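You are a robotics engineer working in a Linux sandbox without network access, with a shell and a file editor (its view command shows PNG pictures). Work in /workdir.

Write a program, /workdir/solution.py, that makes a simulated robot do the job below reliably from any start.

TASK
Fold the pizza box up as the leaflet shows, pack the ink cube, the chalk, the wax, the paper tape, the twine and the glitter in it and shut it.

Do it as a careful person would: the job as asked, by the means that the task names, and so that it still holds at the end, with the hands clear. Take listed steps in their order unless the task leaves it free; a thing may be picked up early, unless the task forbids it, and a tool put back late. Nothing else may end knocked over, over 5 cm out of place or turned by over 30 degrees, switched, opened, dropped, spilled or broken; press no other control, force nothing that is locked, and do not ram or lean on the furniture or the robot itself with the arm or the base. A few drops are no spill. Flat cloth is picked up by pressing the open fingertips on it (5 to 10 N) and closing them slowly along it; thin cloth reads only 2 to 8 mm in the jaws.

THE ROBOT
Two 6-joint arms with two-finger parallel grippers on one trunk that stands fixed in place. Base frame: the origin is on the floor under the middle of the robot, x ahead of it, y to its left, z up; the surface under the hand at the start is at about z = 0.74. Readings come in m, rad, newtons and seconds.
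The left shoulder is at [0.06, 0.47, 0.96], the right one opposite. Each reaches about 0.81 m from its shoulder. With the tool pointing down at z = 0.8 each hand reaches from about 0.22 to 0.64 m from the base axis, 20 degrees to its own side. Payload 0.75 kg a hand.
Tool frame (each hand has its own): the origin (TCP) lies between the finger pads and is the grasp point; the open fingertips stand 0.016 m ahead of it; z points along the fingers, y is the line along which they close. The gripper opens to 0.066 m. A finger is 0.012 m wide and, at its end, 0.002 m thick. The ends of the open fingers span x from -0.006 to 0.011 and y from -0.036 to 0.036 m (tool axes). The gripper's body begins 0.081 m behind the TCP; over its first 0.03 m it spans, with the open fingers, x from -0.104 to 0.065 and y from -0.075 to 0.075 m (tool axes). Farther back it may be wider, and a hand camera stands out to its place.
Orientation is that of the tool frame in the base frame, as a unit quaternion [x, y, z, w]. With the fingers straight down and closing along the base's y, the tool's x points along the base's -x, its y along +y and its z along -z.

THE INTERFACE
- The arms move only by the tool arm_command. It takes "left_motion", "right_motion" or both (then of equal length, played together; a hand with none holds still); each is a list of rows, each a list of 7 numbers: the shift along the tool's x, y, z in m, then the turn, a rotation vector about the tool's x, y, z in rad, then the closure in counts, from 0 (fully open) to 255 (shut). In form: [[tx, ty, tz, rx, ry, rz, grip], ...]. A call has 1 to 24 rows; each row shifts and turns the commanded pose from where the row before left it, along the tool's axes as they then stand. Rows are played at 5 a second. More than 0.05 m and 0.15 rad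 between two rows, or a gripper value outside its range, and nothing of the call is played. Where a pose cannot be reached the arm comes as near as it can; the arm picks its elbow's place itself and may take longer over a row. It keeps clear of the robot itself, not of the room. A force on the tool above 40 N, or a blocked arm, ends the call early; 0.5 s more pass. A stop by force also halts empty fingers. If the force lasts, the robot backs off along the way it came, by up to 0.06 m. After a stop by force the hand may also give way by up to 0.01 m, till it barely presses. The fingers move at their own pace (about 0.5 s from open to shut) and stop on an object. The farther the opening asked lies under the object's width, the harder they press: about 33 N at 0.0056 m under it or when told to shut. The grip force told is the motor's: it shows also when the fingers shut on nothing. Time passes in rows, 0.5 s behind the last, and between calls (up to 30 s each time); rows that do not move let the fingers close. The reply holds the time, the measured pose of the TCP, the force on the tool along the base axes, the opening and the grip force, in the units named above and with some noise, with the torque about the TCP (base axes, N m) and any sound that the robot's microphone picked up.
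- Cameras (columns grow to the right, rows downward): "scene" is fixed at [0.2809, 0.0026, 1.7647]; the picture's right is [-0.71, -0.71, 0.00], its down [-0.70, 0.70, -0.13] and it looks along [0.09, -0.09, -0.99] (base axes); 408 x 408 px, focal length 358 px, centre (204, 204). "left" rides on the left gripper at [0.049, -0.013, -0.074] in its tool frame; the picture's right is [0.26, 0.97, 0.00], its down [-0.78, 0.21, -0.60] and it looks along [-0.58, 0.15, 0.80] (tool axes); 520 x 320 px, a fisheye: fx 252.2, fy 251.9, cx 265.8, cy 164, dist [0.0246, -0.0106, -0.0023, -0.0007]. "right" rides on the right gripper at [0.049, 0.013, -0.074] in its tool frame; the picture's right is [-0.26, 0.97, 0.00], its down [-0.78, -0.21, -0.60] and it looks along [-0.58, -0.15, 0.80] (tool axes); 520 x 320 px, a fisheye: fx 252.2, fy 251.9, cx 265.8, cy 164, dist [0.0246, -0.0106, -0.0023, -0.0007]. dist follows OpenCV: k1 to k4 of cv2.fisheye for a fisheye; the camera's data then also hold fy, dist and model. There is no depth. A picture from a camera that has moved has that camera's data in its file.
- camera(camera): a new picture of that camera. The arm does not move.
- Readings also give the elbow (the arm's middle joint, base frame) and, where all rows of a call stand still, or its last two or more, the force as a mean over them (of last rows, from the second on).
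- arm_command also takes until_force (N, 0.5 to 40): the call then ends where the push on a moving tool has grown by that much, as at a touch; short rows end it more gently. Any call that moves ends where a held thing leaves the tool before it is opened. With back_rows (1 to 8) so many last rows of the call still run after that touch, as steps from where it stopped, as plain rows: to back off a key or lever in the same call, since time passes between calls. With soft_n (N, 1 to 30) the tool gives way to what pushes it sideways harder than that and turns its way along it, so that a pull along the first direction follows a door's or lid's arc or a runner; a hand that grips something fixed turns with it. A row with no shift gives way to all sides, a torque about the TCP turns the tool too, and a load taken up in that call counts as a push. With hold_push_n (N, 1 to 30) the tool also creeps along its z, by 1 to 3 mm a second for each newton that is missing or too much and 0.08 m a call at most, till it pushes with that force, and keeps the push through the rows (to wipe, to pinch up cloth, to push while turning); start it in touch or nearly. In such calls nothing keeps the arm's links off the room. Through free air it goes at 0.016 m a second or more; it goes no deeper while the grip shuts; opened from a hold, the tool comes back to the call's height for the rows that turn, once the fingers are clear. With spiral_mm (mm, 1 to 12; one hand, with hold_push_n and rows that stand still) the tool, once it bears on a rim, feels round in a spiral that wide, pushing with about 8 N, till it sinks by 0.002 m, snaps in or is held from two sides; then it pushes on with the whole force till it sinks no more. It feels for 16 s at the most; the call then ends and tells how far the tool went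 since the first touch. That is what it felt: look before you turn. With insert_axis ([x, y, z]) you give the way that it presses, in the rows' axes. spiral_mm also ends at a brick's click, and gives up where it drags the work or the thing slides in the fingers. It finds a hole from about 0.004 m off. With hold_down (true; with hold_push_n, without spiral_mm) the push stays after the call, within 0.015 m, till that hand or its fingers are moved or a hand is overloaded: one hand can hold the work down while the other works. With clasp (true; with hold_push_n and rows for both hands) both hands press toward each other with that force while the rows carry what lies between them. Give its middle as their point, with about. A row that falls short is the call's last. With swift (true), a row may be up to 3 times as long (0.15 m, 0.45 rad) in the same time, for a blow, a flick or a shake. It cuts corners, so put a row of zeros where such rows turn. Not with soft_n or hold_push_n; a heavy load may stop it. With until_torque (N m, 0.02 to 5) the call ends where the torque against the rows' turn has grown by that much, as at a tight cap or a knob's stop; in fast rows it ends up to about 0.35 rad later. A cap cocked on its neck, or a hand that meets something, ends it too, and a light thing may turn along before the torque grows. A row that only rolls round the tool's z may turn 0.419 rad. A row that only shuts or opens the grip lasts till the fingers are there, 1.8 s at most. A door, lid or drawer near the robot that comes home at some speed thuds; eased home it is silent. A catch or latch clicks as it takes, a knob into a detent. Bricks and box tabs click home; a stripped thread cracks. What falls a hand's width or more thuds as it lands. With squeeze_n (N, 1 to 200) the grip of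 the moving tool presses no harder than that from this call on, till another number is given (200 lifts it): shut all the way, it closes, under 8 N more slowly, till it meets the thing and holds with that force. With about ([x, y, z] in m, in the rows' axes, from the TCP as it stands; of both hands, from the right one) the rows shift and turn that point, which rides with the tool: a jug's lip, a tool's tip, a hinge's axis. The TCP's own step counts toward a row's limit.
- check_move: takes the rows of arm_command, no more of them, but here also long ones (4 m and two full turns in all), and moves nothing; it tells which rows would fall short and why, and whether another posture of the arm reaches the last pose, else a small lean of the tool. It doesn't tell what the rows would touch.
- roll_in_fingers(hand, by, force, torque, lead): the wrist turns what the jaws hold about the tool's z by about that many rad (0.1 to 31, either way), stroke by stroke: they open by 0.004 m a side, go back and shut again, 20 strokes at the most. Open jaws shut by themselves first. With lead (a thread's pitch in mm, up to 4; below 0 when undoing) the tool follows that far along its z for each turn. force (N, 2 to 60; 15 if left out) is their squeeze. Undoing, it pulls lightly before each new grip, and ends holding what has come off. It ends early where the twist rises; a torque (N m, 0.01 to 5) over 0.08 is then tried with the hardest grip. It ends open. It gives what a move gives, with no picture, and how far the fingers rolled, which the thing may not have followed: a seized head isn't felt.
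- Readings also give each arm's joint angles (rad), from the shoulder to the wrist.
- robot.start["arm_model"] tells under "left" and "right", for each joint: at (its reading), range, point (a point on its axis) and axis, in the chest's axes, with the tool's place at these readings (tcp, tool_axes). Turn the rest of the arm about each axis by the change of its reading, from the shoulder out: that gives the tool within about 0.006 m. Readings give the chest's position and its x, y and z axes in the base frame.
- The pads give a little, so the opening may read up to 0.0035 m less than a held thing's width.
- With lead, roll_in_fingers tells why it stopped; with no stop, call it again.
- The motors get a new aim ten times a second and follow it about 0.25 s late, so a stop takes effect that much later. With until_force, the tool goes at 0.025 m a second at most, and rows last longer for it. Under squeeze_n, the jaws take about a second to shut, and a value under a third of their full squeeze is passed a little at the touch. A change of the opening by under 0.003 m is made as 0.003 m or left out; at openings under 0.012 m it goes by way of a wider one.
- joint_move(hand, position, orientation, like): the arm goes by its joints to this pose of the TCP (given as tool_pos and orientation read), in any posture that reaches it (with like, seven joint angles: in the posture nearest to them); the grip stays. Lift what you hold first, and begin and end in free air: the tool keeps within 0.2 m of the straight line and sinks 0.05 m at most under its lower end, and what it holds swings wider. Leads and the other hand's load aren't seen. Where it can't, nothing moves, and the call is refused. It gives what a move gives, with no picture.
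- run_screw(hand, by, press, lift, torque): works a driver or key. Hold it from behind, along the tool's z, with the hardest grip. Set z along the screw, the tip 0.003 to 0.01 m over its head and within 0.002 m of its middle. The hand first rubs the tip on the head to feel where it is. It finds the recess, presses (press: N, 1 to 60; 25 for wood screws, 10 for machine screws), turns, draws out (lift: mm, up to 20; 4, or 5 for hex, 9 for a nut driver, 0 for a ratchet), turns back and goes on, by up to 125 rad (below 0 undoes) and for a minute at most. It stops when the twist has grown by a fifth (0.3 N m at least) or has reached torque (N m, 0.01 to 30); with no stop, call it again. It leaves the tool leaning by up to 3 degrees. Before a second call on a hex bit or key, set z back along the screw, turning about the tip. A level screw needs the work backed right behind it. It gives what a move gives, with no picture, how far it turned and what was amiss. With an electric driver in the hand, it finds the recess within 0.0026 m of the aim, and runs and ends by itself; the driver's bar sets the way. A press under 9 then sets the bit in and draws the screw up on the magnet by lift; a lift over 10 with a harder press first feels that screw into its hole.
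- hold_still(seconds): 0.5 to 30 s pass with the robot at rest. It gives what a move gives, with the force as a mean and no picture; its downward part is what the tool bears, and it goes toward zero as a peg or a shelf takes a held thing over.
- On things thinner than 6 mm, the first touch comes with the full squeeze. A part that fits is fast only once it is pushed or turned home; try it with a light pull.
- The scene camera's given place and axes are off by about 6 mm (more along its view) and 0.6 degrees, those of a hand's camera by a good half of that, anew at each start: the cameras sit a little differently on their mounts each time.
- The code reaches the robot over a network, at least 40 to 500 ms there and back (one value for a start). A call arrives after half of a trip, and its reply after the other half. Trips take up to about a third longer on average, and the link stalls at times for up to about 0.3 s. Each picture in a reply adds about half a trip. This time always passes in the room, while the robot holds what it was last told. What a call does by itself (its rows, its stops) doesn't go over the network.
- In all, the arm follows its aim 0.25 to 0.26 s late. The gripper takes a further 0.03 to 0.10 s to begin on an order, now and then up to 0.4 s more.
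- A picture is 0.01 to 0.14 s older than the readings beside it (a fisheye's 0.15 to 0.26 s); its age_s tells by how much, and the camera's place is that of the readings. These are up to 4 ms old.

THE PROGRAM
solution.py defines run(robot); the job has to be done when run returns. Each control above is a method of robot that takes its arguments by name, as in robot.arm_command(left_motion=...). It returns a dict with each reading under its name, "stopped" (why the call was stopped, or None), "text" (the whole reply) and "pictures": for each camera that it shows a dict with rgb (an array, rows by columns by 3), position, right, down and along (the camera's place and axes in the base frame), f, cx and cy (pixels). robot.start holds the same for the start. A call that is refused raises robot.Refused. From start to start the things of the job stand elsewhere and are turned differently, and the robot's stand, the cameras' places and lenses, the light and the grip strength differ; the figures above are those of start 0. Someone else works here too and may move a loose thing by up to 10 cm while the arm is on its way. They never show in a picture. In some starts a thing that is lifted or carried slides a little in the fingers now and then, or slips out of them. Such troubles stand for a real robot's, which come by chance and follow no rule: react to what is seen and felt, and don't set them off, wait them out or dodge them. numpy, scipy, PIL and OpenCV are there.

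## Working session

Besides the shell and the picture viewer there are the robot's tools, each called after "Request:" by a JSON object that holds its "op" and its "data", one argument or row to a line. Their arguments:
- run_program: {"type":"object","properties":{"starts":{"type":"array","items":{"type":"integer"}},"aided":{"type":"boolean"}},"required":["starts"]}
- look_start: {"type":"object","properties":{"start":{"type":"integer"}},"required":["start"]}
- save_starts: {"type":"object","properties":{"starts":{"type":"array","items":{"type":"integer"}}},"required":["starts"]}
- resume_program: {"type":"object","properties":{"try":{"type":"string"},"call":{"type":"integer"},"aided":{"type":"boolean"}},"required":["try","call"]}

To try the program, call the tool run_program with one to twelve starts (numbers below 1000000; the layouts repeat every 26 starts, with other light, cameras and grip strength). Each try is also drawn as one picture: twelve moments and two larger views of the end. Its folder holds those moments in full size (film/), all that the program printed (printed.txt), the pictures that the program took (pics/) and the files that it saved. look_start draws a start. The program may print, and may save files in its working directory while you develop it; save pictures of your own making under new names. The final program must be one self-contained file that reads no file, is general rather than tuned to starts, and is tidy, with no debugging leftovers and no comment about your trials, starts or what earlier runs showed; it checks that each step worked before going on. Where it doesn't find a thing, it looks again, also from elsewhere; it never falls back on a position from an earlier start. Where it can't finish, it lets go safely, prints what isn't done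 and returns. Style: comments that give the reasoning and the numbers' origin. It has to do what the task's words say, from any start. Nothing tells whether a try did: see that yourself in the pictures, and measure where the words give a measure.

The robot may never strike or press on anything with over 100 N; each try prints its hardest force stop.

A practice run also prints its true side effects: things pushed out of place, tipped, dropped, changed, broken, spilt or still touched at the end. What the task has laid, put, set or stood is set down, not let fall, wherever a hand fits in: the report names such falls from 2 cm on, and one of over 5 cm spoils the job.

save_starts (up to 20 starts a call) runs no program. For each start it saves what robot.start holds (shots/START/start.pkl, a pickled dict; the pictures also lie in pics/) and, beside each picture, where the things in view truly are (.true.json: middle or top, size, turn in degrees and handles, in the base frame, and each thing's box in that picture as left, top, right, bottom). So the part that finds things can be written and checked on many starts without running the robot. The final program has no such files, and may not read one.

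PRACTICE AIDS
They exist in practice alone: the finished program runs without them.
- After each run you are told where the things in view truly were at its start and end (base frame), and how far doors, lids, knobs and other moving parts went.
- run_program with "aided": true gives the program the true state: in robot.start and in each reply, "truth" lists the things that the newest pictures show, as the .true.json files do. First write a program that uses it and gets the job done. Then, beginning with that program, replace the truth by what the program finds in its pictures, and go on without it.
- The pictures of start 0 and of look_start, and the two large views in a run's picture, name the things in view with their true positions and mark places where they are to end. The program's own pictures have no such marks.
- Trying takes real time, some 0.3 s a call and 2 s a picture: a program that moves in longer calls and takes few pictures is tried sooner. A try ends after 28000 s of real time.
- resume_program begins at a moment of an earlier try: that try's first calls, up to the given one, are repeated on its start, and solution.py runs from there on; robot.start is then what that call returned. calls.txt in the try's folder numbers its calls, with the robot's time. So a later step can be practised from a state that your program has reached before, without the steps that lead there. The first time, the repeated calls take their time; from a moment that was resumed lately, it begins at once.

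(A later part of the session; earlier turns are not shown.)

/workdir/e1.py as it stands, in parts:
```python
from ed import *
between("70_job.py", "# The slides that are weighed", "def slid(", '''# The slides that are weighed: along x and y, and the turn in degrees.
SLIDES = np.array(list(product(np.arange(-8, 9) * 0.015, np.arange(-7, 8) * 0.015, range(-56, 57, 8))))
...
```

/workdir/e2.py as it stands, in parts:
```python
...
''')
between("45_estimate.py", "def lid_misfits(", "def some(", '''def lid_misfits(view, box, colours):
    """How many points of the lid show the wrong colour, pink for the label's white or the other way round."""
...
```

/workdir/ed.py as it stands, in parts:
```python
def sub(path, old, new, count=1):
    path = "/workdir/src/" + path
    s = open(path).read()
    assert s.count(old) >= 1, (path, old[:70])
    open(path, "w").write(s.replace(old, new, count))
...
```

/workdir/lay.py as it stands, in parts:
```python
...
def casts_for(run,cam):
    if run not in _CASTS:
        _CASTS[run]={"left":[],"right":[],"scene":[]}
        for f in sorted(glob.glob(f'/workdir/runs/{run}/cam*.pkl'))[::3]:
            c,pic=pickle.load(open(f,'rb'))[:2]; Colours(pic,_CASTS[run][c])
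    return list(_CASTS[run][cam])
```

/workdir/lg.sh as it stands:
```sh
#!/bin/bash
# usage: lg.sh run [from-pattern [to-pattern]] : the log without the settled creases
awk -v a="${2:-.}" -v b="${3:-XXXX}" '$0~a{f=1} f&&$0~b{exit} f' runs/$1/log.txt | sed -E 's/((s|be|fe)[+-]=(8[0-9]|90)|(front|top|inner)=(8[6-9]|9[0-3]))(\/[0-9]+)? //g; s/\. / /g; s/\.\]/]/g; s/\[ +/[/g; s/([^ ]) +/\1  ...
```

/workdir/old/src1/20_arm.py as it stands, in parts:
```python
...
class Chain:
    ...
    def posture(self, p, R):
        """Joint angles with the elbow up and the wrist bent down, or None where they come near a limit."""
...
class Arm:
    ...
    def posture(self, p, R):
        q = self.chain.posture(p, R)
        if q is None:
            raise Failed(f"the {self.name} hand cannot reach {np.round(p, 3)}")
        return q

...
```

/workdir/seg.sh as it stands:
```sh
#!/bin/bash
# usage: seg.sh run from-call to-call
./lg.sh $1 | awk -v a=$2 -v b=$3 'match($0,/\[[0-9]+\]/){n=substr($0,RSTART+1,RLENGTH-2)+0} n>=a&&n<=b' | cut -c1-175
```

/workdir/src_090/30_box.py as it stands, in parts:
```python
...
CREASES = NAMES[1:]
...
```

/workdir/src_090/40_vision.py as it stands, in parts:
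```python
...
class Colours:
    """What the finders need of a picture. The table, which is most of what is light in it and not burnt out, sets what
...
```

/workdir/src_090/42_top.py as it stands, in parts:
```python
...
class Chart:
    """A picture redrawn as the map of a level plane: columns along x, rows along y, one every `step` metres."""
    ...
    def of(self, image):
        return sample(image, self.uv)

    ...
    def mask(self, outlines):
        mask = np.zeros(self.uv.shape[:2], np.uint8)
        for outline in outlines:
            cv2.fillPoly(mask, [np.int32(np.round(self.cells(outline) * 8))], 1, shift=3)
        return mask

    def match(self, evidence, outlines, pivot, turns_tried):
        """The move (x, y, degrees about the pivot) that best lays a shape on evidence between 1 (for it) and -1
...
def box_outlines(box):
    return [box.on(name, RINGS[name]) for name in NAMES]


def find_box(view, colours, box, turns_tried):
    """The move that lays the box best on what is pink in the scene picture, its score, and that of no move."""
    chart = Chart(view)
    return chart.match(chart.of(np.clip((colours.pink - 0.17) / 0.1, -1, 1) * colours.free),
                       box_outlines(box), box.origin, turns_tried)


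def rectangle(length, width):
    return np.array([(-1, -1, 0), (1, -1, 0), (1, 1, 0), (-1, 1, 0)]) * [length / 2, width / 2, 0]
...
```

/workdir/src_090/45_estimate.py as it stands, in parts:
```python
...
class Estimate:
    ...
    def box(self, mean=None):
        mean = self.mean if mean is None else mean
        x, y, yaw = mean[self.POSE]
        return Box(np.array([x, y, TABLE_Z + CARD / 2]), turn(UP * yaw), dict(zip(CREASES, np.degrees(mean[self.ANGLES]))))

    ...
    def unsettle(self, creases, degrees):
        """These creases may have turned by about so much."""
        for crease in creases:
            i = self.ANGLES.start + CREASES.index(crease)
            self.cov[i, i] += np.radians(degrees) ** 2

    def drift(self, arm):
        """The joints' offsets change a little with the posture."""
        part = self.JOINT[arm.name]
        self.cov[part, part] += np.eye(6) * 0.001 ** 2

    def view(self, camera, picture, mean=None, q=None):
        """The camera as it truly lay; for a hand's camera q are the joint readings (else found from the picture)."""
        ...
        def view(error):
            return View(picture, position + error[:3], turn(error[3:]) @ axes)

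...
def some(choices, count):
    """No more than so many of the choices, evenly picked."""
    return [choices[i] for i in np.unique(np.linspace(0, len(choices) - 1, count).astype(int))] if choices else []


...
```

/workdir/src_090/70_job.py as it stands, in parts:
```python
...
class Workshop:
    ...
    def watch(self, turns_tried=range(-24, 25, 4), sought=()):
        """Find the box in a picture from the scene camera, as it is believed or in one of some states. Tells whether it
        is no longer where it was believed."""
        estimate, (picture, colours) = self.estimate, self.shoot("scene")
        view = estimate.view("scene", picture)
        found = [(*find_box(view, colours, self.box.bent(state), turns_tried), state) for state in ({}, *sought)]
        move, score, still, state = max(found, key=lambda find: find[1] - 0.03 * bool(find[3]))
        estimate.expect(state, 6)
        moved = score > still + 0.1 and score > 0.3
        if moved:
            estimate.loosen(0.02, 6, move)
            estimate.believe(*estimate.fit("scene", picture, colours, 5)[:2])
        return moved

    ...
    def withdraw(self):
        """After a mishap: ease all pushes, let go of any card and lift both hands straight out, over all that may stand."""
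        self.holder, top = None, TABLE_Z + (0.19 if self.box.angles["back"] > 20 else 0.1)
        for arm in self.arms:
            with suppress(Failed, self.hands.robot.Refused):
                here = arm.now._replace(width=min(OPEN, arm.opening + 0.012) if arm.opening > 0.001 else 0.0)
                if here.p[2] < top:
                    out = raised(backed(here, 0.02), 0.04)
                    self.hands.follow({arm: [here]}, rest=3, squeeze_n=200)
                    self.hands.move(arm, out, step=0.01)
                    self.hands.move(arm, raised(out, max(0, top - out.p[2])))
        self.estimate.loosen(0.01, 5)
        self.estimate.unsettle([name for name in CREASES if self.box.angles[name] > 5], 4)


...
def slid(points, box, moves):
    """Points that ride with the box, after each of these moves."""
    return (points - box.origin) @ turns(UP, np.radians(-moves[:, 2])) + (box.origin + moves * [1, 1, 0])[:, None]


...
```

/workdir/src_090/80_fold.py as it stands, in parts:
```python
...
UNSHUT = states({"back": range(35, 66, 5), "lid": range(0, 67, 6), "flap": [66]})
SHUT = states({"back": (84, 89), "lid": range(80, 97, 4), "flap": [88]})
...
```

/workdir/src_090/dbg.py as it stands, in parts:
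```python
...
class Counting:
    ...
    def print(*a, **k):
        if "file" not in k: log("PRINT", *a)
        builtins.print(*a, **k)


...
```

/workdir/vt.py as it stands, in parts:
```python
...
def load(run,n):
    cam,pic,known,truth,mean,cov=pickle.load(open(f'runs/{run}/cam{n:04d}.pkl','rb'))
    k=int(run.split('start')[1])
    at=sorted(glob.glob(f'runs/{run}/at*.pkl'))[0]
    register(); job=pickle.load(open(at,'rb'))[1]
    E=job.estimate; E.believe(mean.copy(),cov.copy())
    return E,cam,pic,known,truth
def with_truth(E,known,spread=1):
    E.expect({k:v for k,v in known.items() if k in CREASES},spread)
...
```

```bash
cd /workdir; export OMP_NUM_THREADS=1 OPENBLAS_NUM_THREADS=1; python3 - <<'EOF'
from ed import *
sub('42_top.py','''def find_box(view, colours, box, turns_tried):
    """The move that lays the box best on what is pink in the scene picture, its score, and that of no move."""
    chart = Chart(view)
    return chart.match(chart.of(np.clip((colours.pink - 0.17) / 0.1, -1, 1) * colours.free),
                       box_outlines(box), box.origin, turns_tried)
''','''def find_box(view, colours, box, turns_tried):
    """The move that lays the box best on what is pink in the scene picture, its score, that of no move, and how much
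    pink it then accounts for. Only the last compares between shapes: a shut box fits an open one's lid, too."""
    chart = Chart(view)
    evidence = chart.of(np.clip((colours.pink - 0.17) / 0.1, -1, 1) * colours.free)
    move, score, still = chart.match(evidence, box_outlines(box), box.origin, turns_tried)
    return move, score, still, evidence[chart.mask(box_outlines(box.slid(move))) > 0].sum()
''')
sub('70_job.py','''        move, score, still, state = max(found, key=lambda find: find[1] - 0.03 * bool(find[3]))
''','''        move, score, still, _, state = max(found, key=lambda find: find[3] - 50 * bool(find[4]))
''')
sub('45_estimate.py','''        """The joints' offsets change a little with the posture."""
        part = self.JOINT[arm.name]
        self.cov[part, part] += np.eye(6) * 0.001 ** 2
''','''        """The joints' offsets change a little with the posture, and bent creases creep."""
        part = self.JOINT[arm.name]
        self.cov[part, part] += np.eye(6) * 0.001 ** 2
        self.unsettle(self.bent(), 0.5)

    def bent(self):
        return [name for name, degrees in self.box().angles.items() if degrees > 5]
''')
sub('70_job.py','''        self.estimate.unsettle([name for name in CREASES if self.box.angles[name] > 5], 4)
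''','''        self.estimate.unsettle(self.estimate.bent(), 4)
''')
EOF
./mk.sh; cat > t32.py <<'EOF'
# scene pictures: which state does find_box choose?
from vt import *
import os
for run in [os.path.basename(r) for p in sys.argv[1:] for r in sorted(glob.glob('runs/'+p))]:
    fs=sorted(glob.glob(f'runs/{run}/cam*.pkl')); sc=[]
    for f in fs:
        cam,pic,known,truth,mean,cov=pickle.load(open(f,'rb'))
        if cam=='scene': sc.append((int(f[-8:-4]),known))
    for n,known in sc[-3:]+[s for s in sc if 35<s[1].get('back',0)<50][:1]:
        E,cam,pic,known,truth=load(run,n); with_truth(E,known); C=Colours(pic,casts_for(run,cam)); v=E.view('scene',pic)
        E.mean[E.POSE]=[*known['box'][:2],E.mean[32]]
        out=[]
        for st in ({},*some(SHUT+UNSHUT,5)):
            m,s,still,cov=find_box(v,C,E.box().bent(st),range(-60,61,3)); out.append("%s %.0f(%.0fmm)"%([int(x) for x in st.values()][:2],cov,np.linalg.norm(m[:2])*1000))
        print(run,n,round(known.get('back',0)),round(known.get('lid',0)),'|',' '.join(out),flush=True)
EOF
python3 t32.py 090_start3 090_start5 090_start7
```

```text
090_start3 604 39 0 | [] 4268(6mm) [84, 80] 2672(148mm) [40, 6] 4172(0mm) [50, 0] 3939(3mm) [55, 66] 3062(127mm) [65, 66] 2859(136mm)
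090_start3 617 39 0 | [] 4264(6mm) [84, 80] 2660(148mm) [40, 6] 4168(0mm) [50, 0] 3931(3mm) [55, 66] 3052(127mm) [65, 66] 2854(136mm)
090_start3 618 39 0 | [] 4268(6mm) [84, 80] 2662(148mm) [40, 6] 4173(0mm) [50, 0] 3936(3mm) [55, 66] 3059(127mm) [65, 66] 2857(136mm)
090_start3 456 42 0 | [] 4771(6mm) [84, 80] 2679(141mm) [40, 6] 4770(3mm) [50, 0] 4592(6mm) [55, 66] 2943(123mm) [65, 66] 2853(129mm)
090_start5 566 42 0 | [] 3979(4mm) [84, 80] 2660(122mm) [40, 6] 3937(7mm) [50, 0] 3819(7mm) [55, 66] 2774(122mm) [65, 66] 2733(122mm)
090_start5 600 87 96 | [] 1730(7mm) [84, 80] 1715(7mm) [40, 6] 663(145mm) [50, 0] 561(139mm) [55, 66] 1356(7mm) [65, 66] 1458(4mm)
090_start5 601 87 96 | [] 1729(7mm) [84, 80] 1707(7mm) [40, 6] 663(145mm) [50, 0] 645(135mm) [55, 66] 1348(3mm) [65, 66] 1462(4mm)
090_start5 469 43 0 | [] 5262(7mm) [84, 80] 2815(165mm) [40, 6] 5279(9mm) [50, 0] 5152(12mm) [55, 66] 3091(147mm) [65, 66] 3006(153mm)
090_start7 412 0 0 | [] 3690(13mm) [84, 80] 1738(168mm) [40, 6] 3494(8mm) [50, 0] 3430(16mm) [55, 66] 1976(153mm) [65, 66] 1951(156mm)
090_start7 426 40 0 | [] 5289(13mm) [84, 80] 2668(162mm) [40, 6] 5234(11mm) [50, 0] 5034(11mm) [55, 66] 2816(147mm) [65, 66] 2823(150mm)
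090_start7 519 38 0 | [] 4022(11mm) [84, 80] 2647(120mm) [40, 6] 3956(8mm) [50, 0] 3825(11mm) [55, 66] 2740(120mm) [65, 66] 2706(120mm)
090_start7 426 40 0 | [] 5289(13mm) [84, 80] 2668(162mm) [40, 6] 5234(11mm) [50, 0] 5034(11mm) [55, 66] 2816(147mm) [65, 66] 2823(150mm)
```

```bash
cd /workdir; for r in 5 19 23 9; do echo == $r; grep -E "PRINT|!!" runs/090_start$r/log.txt | cut -c1-130; done; ./seg.sh 090_start9 255 345
```

```text
== 5
   !! call 51 arm_command stopped: stopped in row 3 (right hand): the force on the tool passed its limit at 40 N (the readings are
PRINT fold the right side up: stopped in row 3 (right hand): the force on the tool passed its limit at 40 N (the readings are from
   !! call 304 heard click, click
PRINT shut the lid: no free way for the right hand
PRINT The box is folded, packed and shut.
== 19
PRINT fold the right front ear in: no free way for the right hand
   !! call 310 heard click, click
   !! call 387 arm_command stopped: stopped in row 2 (left hand): the force on the tool passed its limit at 40 N (the readings are
PRINT fold the right wing up: stopped in row 2 (left hand): the force on the tool passed its limit at 40 N (the readings are from 
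PRINT pack the ink cube: no hand can bring it into the box
PRINT The box is folded, packed and shut.
== 23
PRINT raise the front wall: not as it should be yet
   !! call 325 heard click, click
PRINT The box is folded, packed and shut.
== 9
PRINT roll the front wall over and lock it: not as it should be yet
   !! call 314 arm_command stopped: stopped in row 3 (left hand): the force on the tool passed its limit at 40 N (the readings are
PRINT roll the front wall over and lock it: stopped in row 3 (left hand): the force on the tool passed its limit at 40 N (the read
   !! call 344 arm_command stopped: stopped in row 5 (left hand): the force on the tool passed its limit at 40 N (the readings are
PRINT roll the front wall over and lock it: stopped in row 5 (left hand): the force on the tool passed its limit at 40 N (the read
   !! call 381 arm_command stopped: stopped in row 5 (left hand): the force on the tool passed its limit at 40 N (the readings are
PRINT roll the front wall over and lock it: stopped in row 5 (left hand): the force on the tool passed its limit at 40 N (the read
   !! call 419 arm_command stopped: stopped in row 5 (left hand): the force on the tool passed its limit at 40 N (the readings are
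PRINT roll the front wall over and lock it: stopped in row 5 (left hand): the force on the tool passed its limit at 40 N (the read
PRINT roll the front wall over and lock it: not as it should be yet
PRINT Not done: roll the front wall over and lock it; fold the left wing up; fold the right wing up; fold the lid's flap up; raise
 [255] roll_front l [-56 52 25] lag [-1 2 -3] F [-4 6 10] o 53 r [12 -31 3] lag [0 -0 -0] F [3 4 28] o 0 | top=66 inner=41 fe+=98 fe-=98 [-1.6 2.6 0.8]
 [256] roll_front l [-60 51 13] lag [-4 1 -6] F [-6 4 6] o 48 r [12 -31 3] lag [0 -0 -0] F [3 9 28] o 0 | inner=43 fe+=92 fe-=92 [-1.6 2.6 0.8]
 [257] roll_front l [-59 51 13] lag [-2 1 -4] F [-6 4 5] o 39 r [12 -31 3] lag [0 -0 -0] F [-1 4 27] o 0 | top=96 inner=44 [-1.6 2.6 0.8]
 [258] roll_front l [-59 50 13] lag [0 0 -1] F [-4 4 3] o 31 r [12 -31 3] lag [0 -0 -0] F [3 7 28] o 0 | top=97 inner=51 [-1.6 2.6 0.8]
 [259] rock l [-57 50 17] lag [4 0 3] F [-9 8 5] o 35 | top=97 inner=49 [-1.6 2.6 0.8]
 [260] rock l [-60 50 18] lag [2 -0 3] F [2 -1 9] o 26 | top=94 inner=60 fe+=92 fe-=92 [-1.6 2.6 0.8]
 [261] rock l [-60 50 19] lag [3 -0 3] F [9 -8 -3] o 22 | inner=65 fe+=93 fe-=93 [-1.6 2.6 0.8]
 [262] rock l [-60 50 20] lag [2 -0 4] F [10 -8 -3] o 20 | inner=72 fe+=92 fe-=92 [-1.6 2.6 0.8]
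 [263] rock l [-61 50 20] lag [2 -0 3] F [9 -8 -1] o 18 | top=83 inner=77 fe+=91 fe-=91 [-1.6 2.6 0.8]
 [264] rock l [-61 50 21] lag [1 -0 3] F [8 -7 -3] o 16 | top=79 inner=84 [-1.6 3.6 0.8]
 [265] rock l [-62 50 21] lag [-0 0 3] F [6 -5 1] o 13 | top=74 inner=94 [-1.6 3.6 0.8]
 [267] rock l [-63 50 21] lag [2 0 3] F [9 -7 -2] o 13 | top=75 inner=94 [-1.6 3.6 0.8]
 [268] let_go r [19 -59 57] lag [2 -1 1] F [6 10 -6] o 0 | top=75 inner=95 [-1.6 4.6 0.8]
 [269] travel r [-45 -12 62] lag [-0 -0 -0] F [-3 -12 4] o 0 | top=75 inner=95 [-1.6 3.6 0.8]
 [270] latch r [-46 -12 40] lag [-1 -0 -2] F [-4 -7 9] o 0 | top=75 inner=95 [-2.6 3.6 0.8]
 [271] latch r [-46 -12 40] lag [0 -0 -0] F [1 6 11] o 0 | top=75 inner=95 [-2.6 3.6 -0.2]
 [272] latch r [-46 -13 39] lag [0 -0 -1] F [-0 2 18] o 0 | top=75 inner=95 [-1.6 3.6 -0.2]
 [273] latch r [-46 -13 39] lag [0 -0 -1] F [-2 -2 23] o 0 | top=75 inner=95 [-1.6 3.6 -0.2]
 [274] latch r [-45 -13 39] lag [0 -1 -1] F [-1 -1 27] o 0 | top=75 inner=95 [-1.6 3.6 -0.2]
 [275] latch r [-45 -13 39] lag [1 -1 -1] F [-1 9 28] o 0 | top=75 inner=95 [-1.6 3.6 -0.2]
 [276] latch r [-45 -13 39] lag [1 -0 -1] F [-1 11 32] o 0 | top=75 inner=95 [-1.6 3.6 -0.2]
 [277] latch r [-45 -13 39] lag [1 -1 -1] F [-1 8 33] o 0 | top=75 inner=95 [-1.6 3.6 -0.2]
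 [278] latch r [-45 -13 39] lag [1 -1 -1] F [-2 -1 34] o 0 | top=75 inner=95 [-1.6 3.6 -0.2]
 [279] latch r [-45 -13 39] lag [1 -1 -1] F [0 12 35] o 0 | top=75 inner=95 [-1.6 3.6 -0.2]
 [280] latch l [-63 50 21] lag [2 0 3] F [7 -6 -3] o 20 | top=76 inner=94 [-1.6 3.6 -0.2]
 [281] latch r [-45 -13 39] lag [1 -1 -1] F [-3 -1 29] o 0 | top=77 [-1.6 4.6 -0.2]
 [282] latch r [-63 -39 91] lag [0 -1 -0] F [4 14 -7] o 0 | top=75 inner=82 [-0.6 1.6 -0.2]
 [283] roll_front l [-63 51 79] lag [2 1 1] F [1 -1 -7] o 66 | front=52 top=55 inner=56 [0.4 -4.4 -0.2]
[284] look l ['front', 'top', 'inner'] True 0.66 err [-1.3 0.5 0.5] front=52/46 top=55/51 inner=56/9 1.5s
PRINT roll the front wall over and lock it: not as it should be yet
[284] WITHDRAW 
 [285] withdraw l [-55 51 82] lag [2 1 3] F [1 -1 -4] o 66 | front=52 top=55 inner=56 [-1.3 0.5 0.5]
 [288] withdraw r [-58 -42 93] lag [1 -1 1] F [3 14 -7] o 0 | front=52 top=55 inner=56 [-1.3 0.5 0.5]
[295] survey [401 33 -46] 0.88 [-1.5 3.3 0.3] boards 2 leaflet [[662.0, -203.0], [662.0, 322.0]] ink c:0.79/5 chalk:0.90/7 wax:0.69/4 paper:0.88/3 twine:0.94/3 glitt:0.95/2 7.
[297] look l ['front', 'top', 'inner'] True 0.94 err [-2.6 2.1 0.3] front=52/53 top=55/36 inner=56/70 2.6s
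[297] plan front left 1.35 st=45 sw=25 flip=-1 up= end=90 [400 32 -46] [array([35., 30., 4]), array([-45., -27., 42])] 2.8s
 [300] travel r [63 2 51] lag [-1 -1 2] F [-8 -6 4] o 0 | inner=56 [-2.6 2.1 0.3]
[301] look r True 0.91 err [-2.2 2.2 0.3] inner=56/70 0.3s
 [302] hold r [33 30 3] lag [-2 -0 -1] F [-9 -8 11] o 0 | front=52 inner=56 [-2.2 2.2 0.3]
 [303] hold r [33 30 3] lag [0 -0 -0] F [6 6 24] o 0 | front=52 inner=56 [-2.2 2.2 0.3]
 [305] travel l [-95 40 99] lag [1 0 -0] F [-6 5 3] o 53 | front=52 top=55 inner=56 [-2.2 2.2 0.3]
[307] look l True 0.96 err [-2.3 2 0.4] front=52/53 top=55/39 inner=56/73 0.3s
 [308] roll_front l [-94 41 56] lag [-1 1 -0] F [1 0 4] o 53 | front=52 top=55 inner=56 [-2.3 2 0.4]
 [309] roll_front l [-78 41 50] lag [-1 1 -1] F [-6 4 2] o 48 r [34 30 3] lag [0 -0 -0] F [2 3 26] o 0 | front=52 top=55 inner=56 [-2.3 2 0.4]
 [310] roll_front l [-67 42 54] lag [-1 2 -2] F [-8 6 3] o 48 r [34 29 3] lag [0 -0 -0] F [4 3 27] o 0 | front=55 top=55 inner=56 [-2.3 2 0.4]
 [311] roll_front l [-55 40 56] lag [5 0 8] F [-9 9 18] o 51 r [34 29 3] lag [1 -0 -0] F [7 6 26] o 0 | front=67 top=76 inner=33 fe+=99 [-2.3 3 0.4]
 [312] roll_front l [-46 41 58] lag [11 1 18] F [-6 7 28] o 52 r [34 29 3] lag [1 -0 -0] F [8 7 27] o 0 | front=78 top=84 inner=23 fe+=114 [-2.3 3 0.4]
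 [313] roll_front l [-40 41 57] lag [15 1 28] F [-8 8 35] o 51 r [34 29 3] lag [1 -0 -0] F [6 9 28] o 0 | top=96 fe+=101 [-2.3 3 0.4]
 !! call 314 arm_command stopped: stopped in row 3 (left hand): the force on the tool passed its limit at 40 N (the readings are from after the stop); the commanded pose is no
PRINT roll the front wall over and lock it: stopped in row 3 (left hand): the force on the tool passed its limit at 40 N (the readings are from after the stop)
[314] WITHDRAW 
 [315] withdraw l [-36 41 62] lag [2 0 4] F [1 -1 6] o 64 | front=81 top=81 inner=26 [-2.3 3 0.4]
 [318] withdraw r [34 29 4] lag [-0 -0 0] F [10 8 -7] o 0 | front=52 top=56 inner=26 [-2.3 3 0.4]
 [319] withdraw r [44 20 53] lag [1 -1 -5] F [13 11 -8] o 0 | front=52 top=56 inner=26 [-2.3 3 0.4]
 [320] withdraw r [44 21 97] lag [1 0 -3] F [0 0 -7] o 0 | front=52 top=56 inner=26 [-2.3 3 0.4]
[328] survey [402 33 -46] 0.93 [-0.9 4.1 0.1] boards 2 leaflet [[662.0, -203.0], [662.0, 331.0]] ink c:0.80/5 chalk:0.89/7 wax:0.70/4 paper:0.88/3 twine:0.94/3 glitt:0.95/2 8.
[330] look l ['front', 'top', 'inner'] True 0.98 err [-2.5 3.6 0.3] front=52/54 top=56/28 inner=26/70 2.6s
[330] plan front left 1.06 st=55 sw=5 flip=1 up= end=90 [400 33 -46] [array([10., -30., 5]), array([-45., -27., 42])] 3.1s
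 [332] travel r [29 -53 57] lag [-2 -3 -1] F [-3 -4 2] o 0 | front=52 top=56 inner=26 [-2.5 3.6 0.3]
[333] look r True 0.70 err [-2 4 0.4] front=52/54 top=56/29 inner=26/70 0.3s
 [334] hold r [10 -29 6] lag [-0 1 1] F [-5 -7 11] o 0 | front=52 top=56 inner=26 [-2 3 0.4]
 [335] hold r [10 -29 6] lag [0 -0 -0] F [4 3 26] o 0 | front=52 top=56 inner=26 [-2 3 0.4]
 [336] travel l [-96 49 100] lag [2 -2 -1] F [-3 3 2] o 50 | front=52 top=56 inner=26 [-2 3 0.4]
[338] look l True 0.95 err [-1.8 3.1 0.4] front=52/54 top=56/29 inner=26/70 0.3s
 [339] roll_front l [-98 50 60] lag [0 -1 -0] F [0 -0 4] o 50 | front=52 top=56 inner=26 [-1.8 3.1 0.4]
 [340] roll_front l [-78 51 51] lag [-1 0 -2] F [-6 7 3] o 47 r [10 -29 6] lag [0 -0 -0] F [-4 -3 27] o 0 | front=61 top=58 inner=29 [-1.8 3.1 0.4]
 [341] roll_front l [-67 51 52] lag [-1 -0 -2] F [-7 8 4] o 50 r [10 -29 6] lag [0 -0 -0] F [2 -0 26] o 0 | front=53 top=56 inner=29 [-1.8 3.1 0.4]
 [342] roll_front l [-55 51 53] lag [4 0 6] F [-7 8 16] o 50 r [10 -29 6] lag [0 -0 -0] F [3 3 27] o 0 | front=64 inner=19 fe+=95 fe-=98 [-1.8 3.1 0.4]
 [343] roll_front l [-46 51 55] lag [10 0 17] F [-7 7 26] o 53 r [10 -29 6] lag [0 -0 -0] F [-4 -3 27] o 0 | front=76 inner=10 fe+=111 fe-=114 [-1.8 3.1 0.4]
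 !! call 344 arm_command stopped: stopped in row 5 (left hand): the force on the tool passed its limit at 40 N (the readings are from after the stop); the commanded pose is no
PRINT roll the front wall over and lock it: stopped in row 5 (left hand): the force on the tool passed its limit at 40 N (the readings are from after the stop)
[344] WITHDRAW 
 [345] withdraw l [-38 52 59] lag [2 -0 3] F [-0 -0 5] o 65 | front=81 inner=15 fe+=104 fe-=115 [-1.8 3.1 0.4]
```

```bash
cd /workdir; cat src/60_strokes.py
```

```text
# ---------------------------------------------------------------- strokes

TIP_HALF = 5.2 * MM                  # half the width of a fingertip's edge
HOLD = 28.0                          # N; with less the push on an edge slides the box


def astride(crease, lean, sideways, flip):
    """Tool axes with one finger beyond the other as seen from the crease. The tips lean toward the crease by `lean`
    and along it by `sideways` degrees; `flip` (1 or -1) picks the side on which the camera rides."""
    y = flip * crease.out
    upright = np.array([np.cross(y, -crease.up), y, -crease.up]).T
    return about(crease.axis, -lean) @ about(crease.out, sideways) @ upright


def one_finger(crease, R, width, tip, outer=1, push=None):
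    """The aim that puts the lowest part of the outer (1) or inner (-1) fingertip's pad at a point."""
    finger = R[:, 1] * np.sign(R[:, 1] @ crease.out) * outer * width / 2
    corner = -R[:, 0] * TIP_HALF * np.clip(R[:, 0] @ crease.up / 0.1, -1, 1)
    return Aim(tip - finger - corner, R, width, push)


def holds(box, arm, spots, force=HOLD):
    """Ways (price, aims) to press a level panel down with the shut fingertips, at one of the spots (price, panel, x, y)."""
    options = []
    spots = [(price, box.on(panel, [x * MM, y * MM, 0]) + UP * CARD / 2) for price, panel, x, y in spots]
    away = bearing(spots[0][1] - arm.chain.shoulder)
    for lean, swerve, roll in product((15, 28, 42), (-35, 0, 35), (0, 90, -90, 180)):
        R = attitude(away + swerve, lean, away + swerve + roll)
        lowest = (finger_points(0.0) @ R.T)[:, 2].min()
        for price, spot in spots:
            aim = Aim(spot - UP * lowest, R, 0.0, -force * UP)
            options.append((price + abs(lean - 22) / 400 + abs(swerve) / 1000 + abs(roll) / 2000, [backed(aim, 0.06), aim]))
    return options


def on_flank(point, heading, lean, roll, inward, force):
    """Aims that press the flank of the shut fingers on the top of a wall. Fingertips would dig into the card."""
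    R = attitude(heading, lean, heading + roll)
    flank = finger_points(0.0, 0.015, 2)[1::2] @ R.T
    aim = Aim(point - flank[np.argmin(flank @ (UP + 0.3 * inward))], R, 0.0, force * (0.15 * inward - UP))
    return [raised(aim, 0.02), aim]


def stages(aim, nodes, count):
    """For each leg between rows of arguments to `aim`, so many aims along it."""
    return [[aim(*node) for node in np.linspace(a, b, count + 1)[1:]] for a, b in zip(nodes, nodes[1:])]


class Stroke:
    """A way for one hand to bend the crease `name` to the angle `end`, touching only the panels `touches`.
    outline(box) gives a few aims that span the room it needs, the first of them in free air."""

    def __init__(self, arm, name, end, station=0, sideways=0, flip=1, price=0.0):
        """`station` is the hand's place along the crease (mm); for `sideways` and `flip` see astride."""
        self.arm, self.name, self.end, self.touches = arm, name, end, carried_by(name)
        self.station, self.sideways, self.flip, self.price = station, sideways, flip, price

    @classmethod
    def options(cls, arms, name, end, stations):
        return [cls(arm, name, end, station, sideways, flip, abs(sideways) / 150 + abs(station - stations[0]) / 300)
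                for arm, station, sideways, flip in product(arms, stations, (0, -15, 15, -30, 30), (1, -1))]

    @property
    def manner(self):
        return type(self), self.name, self.arm.name, self.sideways, self.flip

    def card(self, box):
        """Points of the card that stand off the table at some time of the stroke."""
        bends = np.linspace(box.angles[self.name], self.end, 5)
        return np.vstack([box.standing()] + [box.bent({self.name: a}).standing(carried_by(self.name)) for a in bends])

    def helps(self, box, other):
        """For each job of the other hand: its options, the card that is in its way, the working hand's aims meanwhile."""
        spots = [spot for spot in self.hold_spots() if depth_in(spot[1], spot[2:]) >= 12]
        return [(holds(box, other, spots), self.card(box), self.outline(box))]


class FlapStroke(Stroke):
    """Raises a flap that lies on the table and bends it over, with the pad of one open finger. No fingertip gets under
    card that lies flat: the pad first lifts the cut edge by friction till the crease keeps a little of the bend."""

    LEAN = 6            # degrees; with 25 the edge slips off the pad
    LIFT = 22           # degrees; some 8 of them stay

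    @property
    def length(self):
        """From the crease to the cut edge, in mm."""
        return WALL if self.name.startswith("side") else 31

    def hand(self, crease, degrees, tip, push):
        """The idle finger stays over the card; as the flap rises it can come in and make room for the other hand."""
        width = np.interp(degrees, [40, 80], [OPEN, 0.024])
        return one_finger(crease, astride(crease, self.LEAN, self.sideways, self.flip), width, tip, push=push)

    def grip(self, degrees):
        """The push (N) on the cut edge that friction needs. A shorter flap is the stiffer lever, and the higher it
        stands the more of the push lifts it."""
        return 18 * (WALL / self.length) ** 0.4 * np.interp(degrees, [10, 22], [1, 0.7])

    def on_edge(self, box, degrees, force=0.0, off=0.0, lift=0.0):
        """The fingertip against the cut edge, or `off` metres clear of it, pushing toward the crease and lifting."""
        crease = Crease(box, self.name)
        way = crease.way(degrees)
        tip = crease.face(self.station, self.length, degrees) + off * way
        return self.hand(crease, degrees, tip, lift * crease.way(degrees + 90) - force * way)

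    def behind(self, box, degrees, force=0.0, off=0.0):
        """The finger behind the flap. Its edge slides up the pad as it rises; past upright the tip pushes its face."""
        crease = Crease(box, self.name)
        edge = crease.face(self.station, self.length, degrees)
        depth = min((0.27 * self.length + abs(self.sideways) / 15 * (degrees > 55)) * MM, edge[2] - TABLE_Z)
        inward = crease.way(max(degrees, 90) + 90)
        tip = edge - depth * crease.way(max(degrees, 90 - self.LEAN)) - off * inward
        return self.hand(crease, degrees, tip, force * inward)

    def tip(self, crease, now):
        return now.p - one_finger(crease, now.R, now.width, np.zeros(3)).p

    def bent(self, box, now):
        """The flap's angle by where the fingertip behind it has got to."""
        crease = Crease(box, self.name)
        return crease.angle(self.tip(crease, now))

    def lifted(self, box, now):
        """While lifting: the flap's angle by the fingertip's height, and how far (m) that has run on toward the crease."""
        crease = Crease(box, self.name)
        tip = self.tip(crease, now) - crease.origin
        angle = np.arcsin(np.clip((tip @ crease.up + 0.0005) / (self.length * MM), -1, 1))
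        return np.degrees(angle), self.length * MM * np.cos(angle) - tip @ crease.out

    def hold_spots(self):
        """Off the line of the push the box would turn, and far from the crease it would tip."""
        parent, point, axis, _ = PANELS[self.name]
        along, inward = np.abs(axis), np.array([axis[1], -axis[0]])
        return [(abs(aside) / 80 + (deep - 70) / 200, parent, *(point + (self.station + aside) * along + deep * inward))
                for aside in (0, -20, 20) for deep in (75, 95, 115)]

    def outline(self, box):
        start = self.behind(box, box.angles[self.name], off=0.004)
        return [raised(start, 0.04), start, self.on_edge(box, 5, self.grip(5))] + [self.behind(box, a) for a in np.linspace(45, self.end, 4)]


class EarStroke(Stroke):
    """Pinches an ear and turns it about its crease. A mere push would tip the limp side over instead, till the ear's
    corner digs into the floor."""

    RADIUS, HEIGHT = 35, 23              # mm of the fingertips from the ear's crease and from the side's

    def __init__(self, arm, name, end, upright, flip):
        """The side is kept at `upright` degrees meanwhile: the more it leans out, the farther the hand reaches."""
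        super().__init__(arm, name, end, flip=flip, price=(86 - upright) / 40)
        self.upright, self.side, self.sign = upright, PANELS[name][0], 1 if name[-1] == "+" else -1
        self.touches = [name, self.side]

    @classmethod
    def options(cls, arms, name, end):
        return [cls(arm, name, end, upright, flip) for arm, upright, flip in product(arms, (86, 78, 70), (1, -1))]

    def aim(self, box, degrees, width=0.0, upright=None):
        crease = Crease(box.bent({self.side: upright or self.upright}), self.name)
        y, z = self.flip * crease.way(degrees + 90), -self.sign * crease.along
        tip = crease.origin + (self.RADIUS * crease.way(degrees) - (HALF_Y + self.HEIGHT) * z) * MM
        return Aim(tip, np.array([np.cross(y, z), y, z]).T, width)

    def hold_spots(self):
        return [(abs(x) / 300 + y / 500, "floor", x, -self.sign * y) for x in (0, -25, 25) for y in (5, 35)]

    def outline(self, box):
        start = self.aim(box, box.angles[self.name], OPEN)
        return ([raised(start, 0.04), start._replace(width=0.04)] + [self.aim(box, a) for a in np.linspace(30, self.end, 5)]
                + [self.last(box)])

    def last(self, box):
        """A crease stays anywhere within some 8 degrees of its rest, so the side is left as upright as it will stay."""
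        return self.aim(box, 90, upright=89)


class FrontStroke(FlapStroke):
    """Raises the front wall by the inner wall's edge. Of the three creases in a row the one that is bent furthest
    first gives for good. That has to be the wall top's, so the finger keeps low and pushes the edge inward."""

    LIFT, length = 25, 83
    # The front wall's angle, the bend above it, how far the tip is below the edge (mm), and the push (N).
    BREAK = np.array([(2, 2, 4, 9), (8, 14, 4, 10), (12, 28, 4, 11), (12, 55, 7, 7.5)])
    # Then the finger takes a deeper hold and follows the wall's own arc. With a bend over 90 only the top would give.
    RAISE = np.array([(2, 35, 20, 4), (16, 58, 20, 5), (45, 60, 20, 5), (85, 60, 20, 5)])

    def against(self, box, wall, bend, depth, force=0.0, off=0.0):
        crease = Crease(box, "front")
        edge = Crease(box.bent({"front": wall}), "top").face(self.station, 44, bend)
        depth = min((depth + abs(self.sideways) / 15) * MM, edge[2] - TABLE_Z)
        inward = crease.way(max(wall + bend, 90) + 90)
        tip = edge - depth * crease.way(max(wall + bend, 90 - self.LEAN)) - off * inward
        width = np.interp(wall + bend, [40, 100], [OPEN, 0.036])
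        return one_finger(crease, astride(crease, self.LEAN, self.sideways, self.flip), width, tip, push=force * inward)

    def outline(self, box):
        start = self.against(box, *self.BREAK[0, :3], off=0.006)
        return [raised(start, 0.04), start, self.on_edge(box, 5, self.grip(5))] + [self.against(box, *node) for node in self.RAISE[1:]]


class RollStroke(Stroke):
    """Rolls the wall top and the inner wall over. One fingertip bends them while the other comes down outside the
    front wall, so that in the end the doubled wall stands between the pads. The other hand then presses its ridge."""

    # Angles of front wall, wall top and inner wall; the fingertip's distance from the inner wall's crease and the
    # outer pad's gap to the wall (mm); the push (N) across the inner wall.
    PATH = np.array([(86, 52, 10, 30, 12, 4),        # upright first, or the inner wall would drag the ears in
                     (89, 70, 15, 32, 10, 6),
                     (89, 85, 35, 33, 7, 7),         # the inner wall breaks over the ears and sweeps them back
                     (89, 88, 62, 33, 4, 4)])        # here the tabs come to stand on the floor
    # To pass on to their slots they have to lift the wall top. A plain pinch locks; so the hand rocks about the wall's
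    # upper corner meanwhile, and the inner pad drags the inner wall up. Lean, depth of the tips (mm), opening (m):
    ROCK = np.array([(-15, 24, 0.031), (2, 24, 0.010)])
    PASSED = 0.013                                   # m between the pads; three layers of card read 0.008 to 0.010
    LATCH = 31                                       # N at the most; the tabs click at about 27
    SHUT = 90, 60, 120

    @classmethod
    def options(cls, arms):
        strokes = [cls(arm, "front", 90, station * arm.side, sideways * arm.side, flip, abs(sideways - 15) / 100 + (55 - station) / 200)
                   for arm, station, sideways, flip in product(arms, (45, 55), (5, 15, 25), (1, -1))]
        for stroke in strokes:
            stroke.touches += ["front ear+", "front ear-"]
        return strokes

    def aim(self, box, wall, top, bend, radius, gap, force=0.0, off=0.0):
        crease, inner = Crease(box, "front"), Crease(box.bent({"front": wall, "top": top}), "inner")
        outward, total = inner.way(bend - 90), wall + top + bend
        # Leaning, the outer finger reaches lower than the inner one.
        R = astride(crease, np.interp(total, [100, 150, 200, 245], [5, 25, 25, 0]), self.sideways, self.flip)
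        tip = inner.face(self.station, radius, bend) + (off + np.interp(total, [150, 200], [0.002, 0])) * outward
        # The outer pad meets the wall at its upper corner or with its tip.
        corner, jaws, normal = crease.face(self.station, WALL, wall) - tip, self.flip * R[:, 1], crease.way(wall - 90)
        width = max(corner @ jaws, corner @ normal / (jaws @ normal)) + gap * MM
        width = np.clip(width * np.interp(total, [115, 145], [0, 1]), 0, OPEN)
        return one_finger(crease, R, width, tip, outer=-1, push=-force * outward)

    def pinch(self, box, lean, depth, opening):
        """The outer pad on the wall's upper corner."""
        crease = Crease(box, "front")
        R = astride(crease, lean, self.sideways, self.flip)
        return one_finger(crease, R, opening, crease.face(self.station, WALL, 90) - depth * MM * crease.way(90 - lean))

    def start(self, box):
        return *(box.angles[name] for name in carried_by("front")), *self.PATH[0, 3:5], 0

    def hold_spots(self):
        return [(abs(y - self.station) / 300 + x / 300, "floor", x, y) for x in (10, 35) for y in range(-60, 61, 30)]

    def helps(self, box, other):
        presses = [(y / 500 + (60 - lean) / 100 + abs(across - 50) / 300,
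                    on_flank(box.at(-63, y * other.side, 45.5), box.yaw - (90 - across) * other.side, lean, roll, box.axes[:, 0], self.LATCH))
                   for y, lean, across, roll in product((20, 35, 50), (50, 55, 60), (35, 50, 65), (90, -90))]
        return super().helps(box, other) + [(presses, box.standing(carried_by("back")), [self.pinch(box, *self.ROCK[1])])]

    def outline(self, box):
        start = self.aim(box, *self.start(box), off=0.016)
        return [raised(start, 0.04), start] + [self.aim(box, *node) for node in self.PATH[:3]] + [self.pinch(box, *node) for node in self.ROCK]


class BackStroke(Stroke):
    """Raises the back wall, with the lid in line with it, by pinching a wing. The wing turns between the pads."""

    HEIGHT, OVERLAP = 22, 9                        # mm: the pivot off the lid, and the tips beyond it

    @classmethod
    def options(cls, arms, end):
        return [cls(arm, "back", end, 160, lean, flip, lean / 200) for arm, lean, flip in product(arms, (0, 15, 30), (1, -1))]

    def aim(self, box, degrees, width=0.0):
        bent, wing = box.bent({"back": degrees}), "wing" + self.arm.mark
        crease = Crease(bent, wing)
        pivot = crease.origin + (self.station * crease.along + self.HEIGHT * crease.way(bent.angles[wing])) * MM
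        R = astride(Crease(box.bent({"back": 0}), wing), 0, 0, self.flip)
        R = about(Crease(box, "back").axis, np.interp(degrees, [0, 90], [self.sideways, 44])) @ R
        return Aim(pivot + R[:, 2] * self.OVERLAP * MM, R, width)

    def hold_spots(self):
        return [(abs(x - 10) / 300 + y / 300, "floor", x, -self.arm.side * y) for x in (-20, 0, 20) for y in (25, 45)]

    def outline(self, box):
        start = self.aim(box, box.angles["back"], 0.03)
        return [raised(start._replace(width=OPEN), 0.04), start] + [self.aim(box, a) for a in np.linspace(30, self.end, 4)]


class LidStroke(Stroke):
    """Pushes the lid shut from behind with the far finger, while the near one tucks the flap in. The other hand holds
    the box down by a side wall at first, and stands behind the back wall during the tuck."""

    LENGTH, DEPTH = 129, 25                        # mm: the lid, and the far fingertip below its edge
    BENT = 108                                     # degrees; from 100 on the flap's edge clears the inner wall
    JAWS = 57                                      # mm; opening them fully then frees the flap
    RADIUS = JAWS * np.tan(np.radians(BENT - 90)) - 2        # mm of the near fingertip below the flap's crease
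    LOWERED, TUCKED = 66, 80                       # the lid's angles; at 75 the flap's edge is level with the wall top
    # The tuck, as arguments of jig: the near pad closes in and bends the flap, and the lid sinks.
    TUCK = np.array([(LOWERED, 34, 0, 1.5), (LOWERED, 16, 1.5, 1.5), (LOWERED, 6, 3, 1.5), (LOWERED, 0, 6, 1),
                     (LOWERED + 2, 0, 12, 1), (74, 0, 12, 1.5), (TUCKED, 0, 12, 2.5), (TUCKED, 0, 3, 3)])
    # The rest, as arguments of on_lid. The hand rolls on the far fingertip: were that to slide, it would drag the box.
    CLOSE = np.array([(TUCKED, -8, 70, 3), (82, 0, 69, 4), (86, 6, 69, 5), (90, 10, 69, 7), (93, 10, 69, 11)])

    def aim(self, box, wall, bend, force=0.0, off=0.0):
        """The far fingertip on the lid. The hand leans more and more, which keeps the near one above the flap."""
        crease, total = Crease(box, "back"), wall + bend
        edge = Crease(box.bent({"back": wall}), "lid").face(self.station, self.LENGTH, bend)
        inward = crease.way(max(total, 90) + 90)
        tip = edge - self.DEPTH * MM * crease.way(max(total, 84)) - off * inward
        R = astride(crease, np.interp(total, [110, 145], [6, 22]), self.sideways, self.flip)
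        return one_finger(crease, R, OPEN, tip, push=force * inward)

    def jig(self, box, bend, short=0.0, along=0.0, down=1.0):
        """The far fingertip on the lid and the near pad flat on the bent flap, or `short` mm before it. Once the pad
        touches the flap's root it sets the flap's angle, however hard it pushes along the lid (N)."""
        crease, bent = Crease(box, "back"), box.bent({"back": 90, "lid": bend})
        forward = crease.way(90 + bend)
        near = Crease(bent, "flap").face(self.station, self.RADIUS, self.BENT) + short * MM * forward
        R = astride(crease, 180 - bend - self.BENT, self.sideways, self.flip)
        width = np.interp(short, [16, 34], [self.JAWS * MM, OPEN])
        return one_finger(crease, R, width, near, outer=-1, push=down * crease.way(180 + bend) - along * forward)

    def on_lid(self, box, bend, lean, radius, force):
        """The far fingertip on the lid, so many mm from its crease."""
        crease = Crease(box, "back")
        tip = Crease(box.bent({"back": 90}), "lid").face(self.station, radius, bend)
        return one_finger(crease, astride(crease, lean, self.sideways, self.flip), OPEN, tip, push=force * crease.way(180 + bend))

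    def helps(self, box, other):
        inward, behind = -other.side * box.axes[:, 1], box.axes[:, 0]
        downs = [((60 - lean) / 100 + abs(swerve) / 300,
                  on_flank(box.at(-25, other.side * 85, 40.5), bearing(inward) + swerve, lean, roll, inward, 14))
                 for lean, swerve, roll in product((50, 55, 60), (-30, -15, 0, 15, 30), (90, -90))]
        stops = []
        for lean, back in product((15, 30, 45), (0, 90, 180, 270)):
            R = attitude(bearing(inward), lean, box.yaw + back)
            fingers = finger_points(0.0, 0.04, 11) @ R.T
            nearest = (fingers[fingers[:, 2] < 0.019] @ behind).min()
            stop = Aim(box.at(70.5, self.station, 26) - nearest * behind, R, 0.0)
            clear = stop._replace(p=stop.p + 0.012 * behind)
            stops.append((lean / 300, [raised(clear, 0.04), clear, stop]))
        upright, outline = box.bent({"back": 90}), self.outline(box)
        return [(downs, np.vstack([upright.bent({"lid": a}).standing(self.touches) for a in (0, 15, 30, 45)]), outline[:5]),
                (stops, np.zeros((0, 3)), outline[5:])]

    def outline(self, box):
        start = self.aim(box, box.angles["back"], box.angles["lid"], off=0.015)
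        return ([raised(start, 0.05), start] + [self.aim(box, 90, a) for a in (0, 22, 45, self.LOWERED)]
                + [self.jig(box, *self.TUCK[0]), self.jig(box, self.TUCKED), self.on_lid(box, *self.CLOSE[-1])])


def side_grips(box, arm):
    """Ways (price, aim) to pinch the side wall that is nearer to an arm."""
    crease, angle = Crease(box, "side" + arm.mark), box.angles["side" + arm.mark]
    return [(abs(station) / 300 + abs(sideways) / 150,
             Aim(crease.origin + (station * crease.along + 24 * crease.way(angle)) * MM, astride(crease, 90 - angle, sideways, flip), 0.03))
            for station, sideways, flip in product((0, -30, 30), (0, -15, 15, -30, 30), (1, -1))]
```

```bash
cd /workdir; for r in runs/090_* runs/086_* runs/085_*; do echo "== $r $(grep -E 'plan front' $r/log.txt | tail -1 | cut -c1-90)"; grep -E "\] rock " $r/log.txt | head -n 16| sed -E 's/.*\[([0-9]+)\] rock . \[ *([-0-9.]+) +([-0-9.]+) +([-0-9.]+) *\].* o +([0-9]+).*\|(.*)\[.*/\1 x\2 z\4 o\5 \6/; s/(s|fe|be)[+-]=[0-9]+ //g; s/front=[0-9]+//; s/\.//g; s/top=/t/; s/inner=/i/' | awk '{printf "%s,%s,%s,%s,%s | ", $2,$3,$4,$5,$6} END {print ""}' | cut -c60-400; grep -E "heard" $r/log.txt | head -3 | cut -c1-60; done
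```

```text
== runs/090_start1 [236] plan front right 1.20 st=-55 sw=-25 flip=1 up= end=90 [414.  79.   4.] [array([35., 
,t68,i112 | x-63,z19,o9,t66,i114 | x-63,z19,o8,t64,i115 | x-62,z19,o8,t63,i116 | x-62,z19,o8,t62,i117 | x-62,z19,o9,t63,i117 | 
   !! call 271 heard click, click
== runs/090_start12 [245] plan front right 0.89 st=-55 sw=-15 flip=-1 up= end=90 [400.  16.  39.] [array([10.,
t68,i110 | x-64,z23,o9,t64,i116 | x-64,z23,o8,t60,i119 | x-63,z23,o8,t60,i119 | x-63,z23,o8,t60,i120 | x-63,z23,o9,t60,i119 | 
   !! call 278 heard click, click
== runs/090_start19 [268] plan front left 0.81 st=55 sw=15 flip=1 up= end=90 [411. -51.  -7.] [array([ 35., -3
 x-61,z19,o21,i58, | x-61,z20,o20,i58, | x-61,z20,o18,i58, | x-63,z21,o17,i61, | x-58,z17,o36,i53, | x-62,z17,o24,i68, | x-62,z19,o20,i76, | x-63,z20,o16,i92, | x-66,z20,o10,i109, | x-66,z20,o8,i110, | x-66,z20,o9,i110, | x-66,z20,o9,i110, | 
   !! call 310 heard click, click
== runs/090_start23 [292] plan front left 0.67 st=55 sw=15 flip=1 up= end=90 [395. -36. -30.] [array([ 10., -3
t77,i87 | x-65,z20,o9,t69,i111 | x-65,z20,o9,t66,i114 | x-64,z21,o8,t63,i117 | x-64,z21,o8,t62,i118 | x-64,z21,o9,t62,i117 | 
   !! call 325 heard click, click
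== runs/090_start3 [257] plan front left 1.13 st=45 sw=15 flip=1 up= end=90 [383. -38. -12.] [array([ 10., -3
,t66,i114 | x-64,z20,o9,t62,i118 | x-64,z20,o8,t61,i119 | x-64,z20,o8,t60,i119 | x-63,z20,o8,t60,i119 | x-63,z20,o9,t60,i119 | 
   !! call 292 heard click, click
== runs/090_start5 [270] plan front right 1.33 st=-55 sw=-15 flip=-1 up= end=90 [400.  68.  24.] [array([10.,
t68,i111 | x-66,z21,o9,t68,i112 | x-65,z21,o8,t66,i114 | x-65,z22,o8,t63,i116 | x-65,z21,o8,t63,i117 | x-65,z22,o9,t63,i116 | 
   !! call 304 heard click, click
== runs/090_start7 [237] plan front right 0.65 st=-55 sw=-15 flip=-1 up= end=90 [391.   2.  36.] [array([10.,
,t62,i117 | x-65,z21,o9,t60,i119 | x-64,z21,o9,t60,i119 | x-64,z20,o8,t60,i120 | x-64,z20,o8,t60,i120 | x-64,z20,o9,t60,i119 | 
   !! call 275 heard click, click
== runs/090_start9 [442] plan front right 1.15 st=-45 sw=-25 flip=1 up= end=90 [375.  93.  -6.] [array([10., 
t91,i65 | x-60,z20,o20,t87,i72 | x-61,z20,o18,t83,i77 | x-61,z21,o16,t79,i84 | x-62,z21,o13,t74,i94 | x-63,z21,o13,t75,i94 | x-70,z18,o37,t104,i48 | x-71,z18,o15,t109,i50 | x-65,z22,o4,t108,i55 | x-64,z24,o3,t107,i55 | x-64,z24,o2,t106,i55 | x-64,z24,o2,t106,i55 | x-64,z24,o2,t106,i55 | x-62,z23,o2,t106,i56 | 
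== runs/086_start0 [224] plan front right 1.13 st=-55 sw=-5 flip=-1 up= end=90 [397. -18.  26.] [array([10., 
t69,i111 | x-64,z21,o9,t63,i116 | x-64,z22,o8,t61,i119 | x-64,z21,o8,t60,i119 | x-63,z21,o8,t60,i119 | x-63,z21,o9,t61,i119 | 
   !! call 257 heard click, click
== runs/086_start1 [372] plan front right 1.40 st=0 sw=0 flip=1 up= end=88 [462.  -4.  43.] [array([46., -0.,

== runs/086_start12 [357] plan front right 1.01 st=-15 sw=0 flip=1 up= end=88 [381.  -7.  40.] [array([ 46., -

== runs/086_start15 [248] plan front left 1.16 st=55 sw=15 flip=1 up= end=90 [380. -67. -28.] [array([ 10., -3
,t61,i119 | x-64,z21,o9,t60,i119 | x-64,z20,o9,t60,i119 | x-64,z20,o8,t60,i119 | x-63,z20,o8,t60,i119 | x-64,z20,o8,t60,i119 | 
   !! call 287 heard click, click
== runs/086_start19 [169] plan front ear- right 1.05 st=0 sw=0 flip=-1 up=78 end=151 [321. -17.  -6.] [array([

== runs/086_start2 [238] plan front left 0.68 st=55 sw=15 flip=1 up= end=90 [389.  19. -40.] [array([ 10., -3
t87,i71 | x-63,z22,o15,t74,i91 | x-65,z22,o9,t69,i111 | x-65,z22,o8,t65,i114 | x-64,z23,o8,t64,i116 | x-64,z23,o9,t65,i114 | 
   !! call 269 heard click, click
== runs/086_start23 [242] plan front left 0.94 st=55 sw=5 flip=1 up= end=90 [384. -21. -16.] [array([ 10., -30
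t71,i98 | x-65,z18,o9,t71,i109 | x-65,z18,o9,t68,i112 | x-64,z18,o8,t66,i114 | x-64,z18,o8,t66,i114 | x-64,z18,o9,t66,i114 | 
   !! call 278 heard click, click
== runs/086_start3 [230] plan front left 0.99 st=55 sw=5 flip=1 up= end=90 [389.  15. -20.] [array([ 10., -30
,t68,i112 | x-64,z18,o9,t63,i117 | x-63,z18,o8,t62,i118 | x-63,z18,o8,t61,i118 | x-63,z18,o8,t60,i119 | x-63,z18,o9,t61,i119 | 
   !! call 265 heard click, click
== runs/086_start5 

== runs/086_start7 [288] plan front right 0.67 st=-55 sw=-15 flip=-1 up= end=90 [387.  -8.  37.] [array([10.,
t96,i57 | x-61,z21,o20,t96,i58 | x-61,z22,o19,t96,i58 | x-61,z22,o18,t96,i58 | x-61,z23,o17,t96,i58 | x-58,z17,o36,t94,i51 | x-60,z17,o24,t89,i68 | x-65,z20,o10,t69,i111 | x-65,z19,o9,t69,i111 | x-64,z19,o9,t67,i113 | x-64,z19,o8,t66,i114 | x-64,z19,o8,t65,i115 | x-63,z19,o9,t65,i115 | 
   !! call 329 heard click, click
== runs/085_start6 
```

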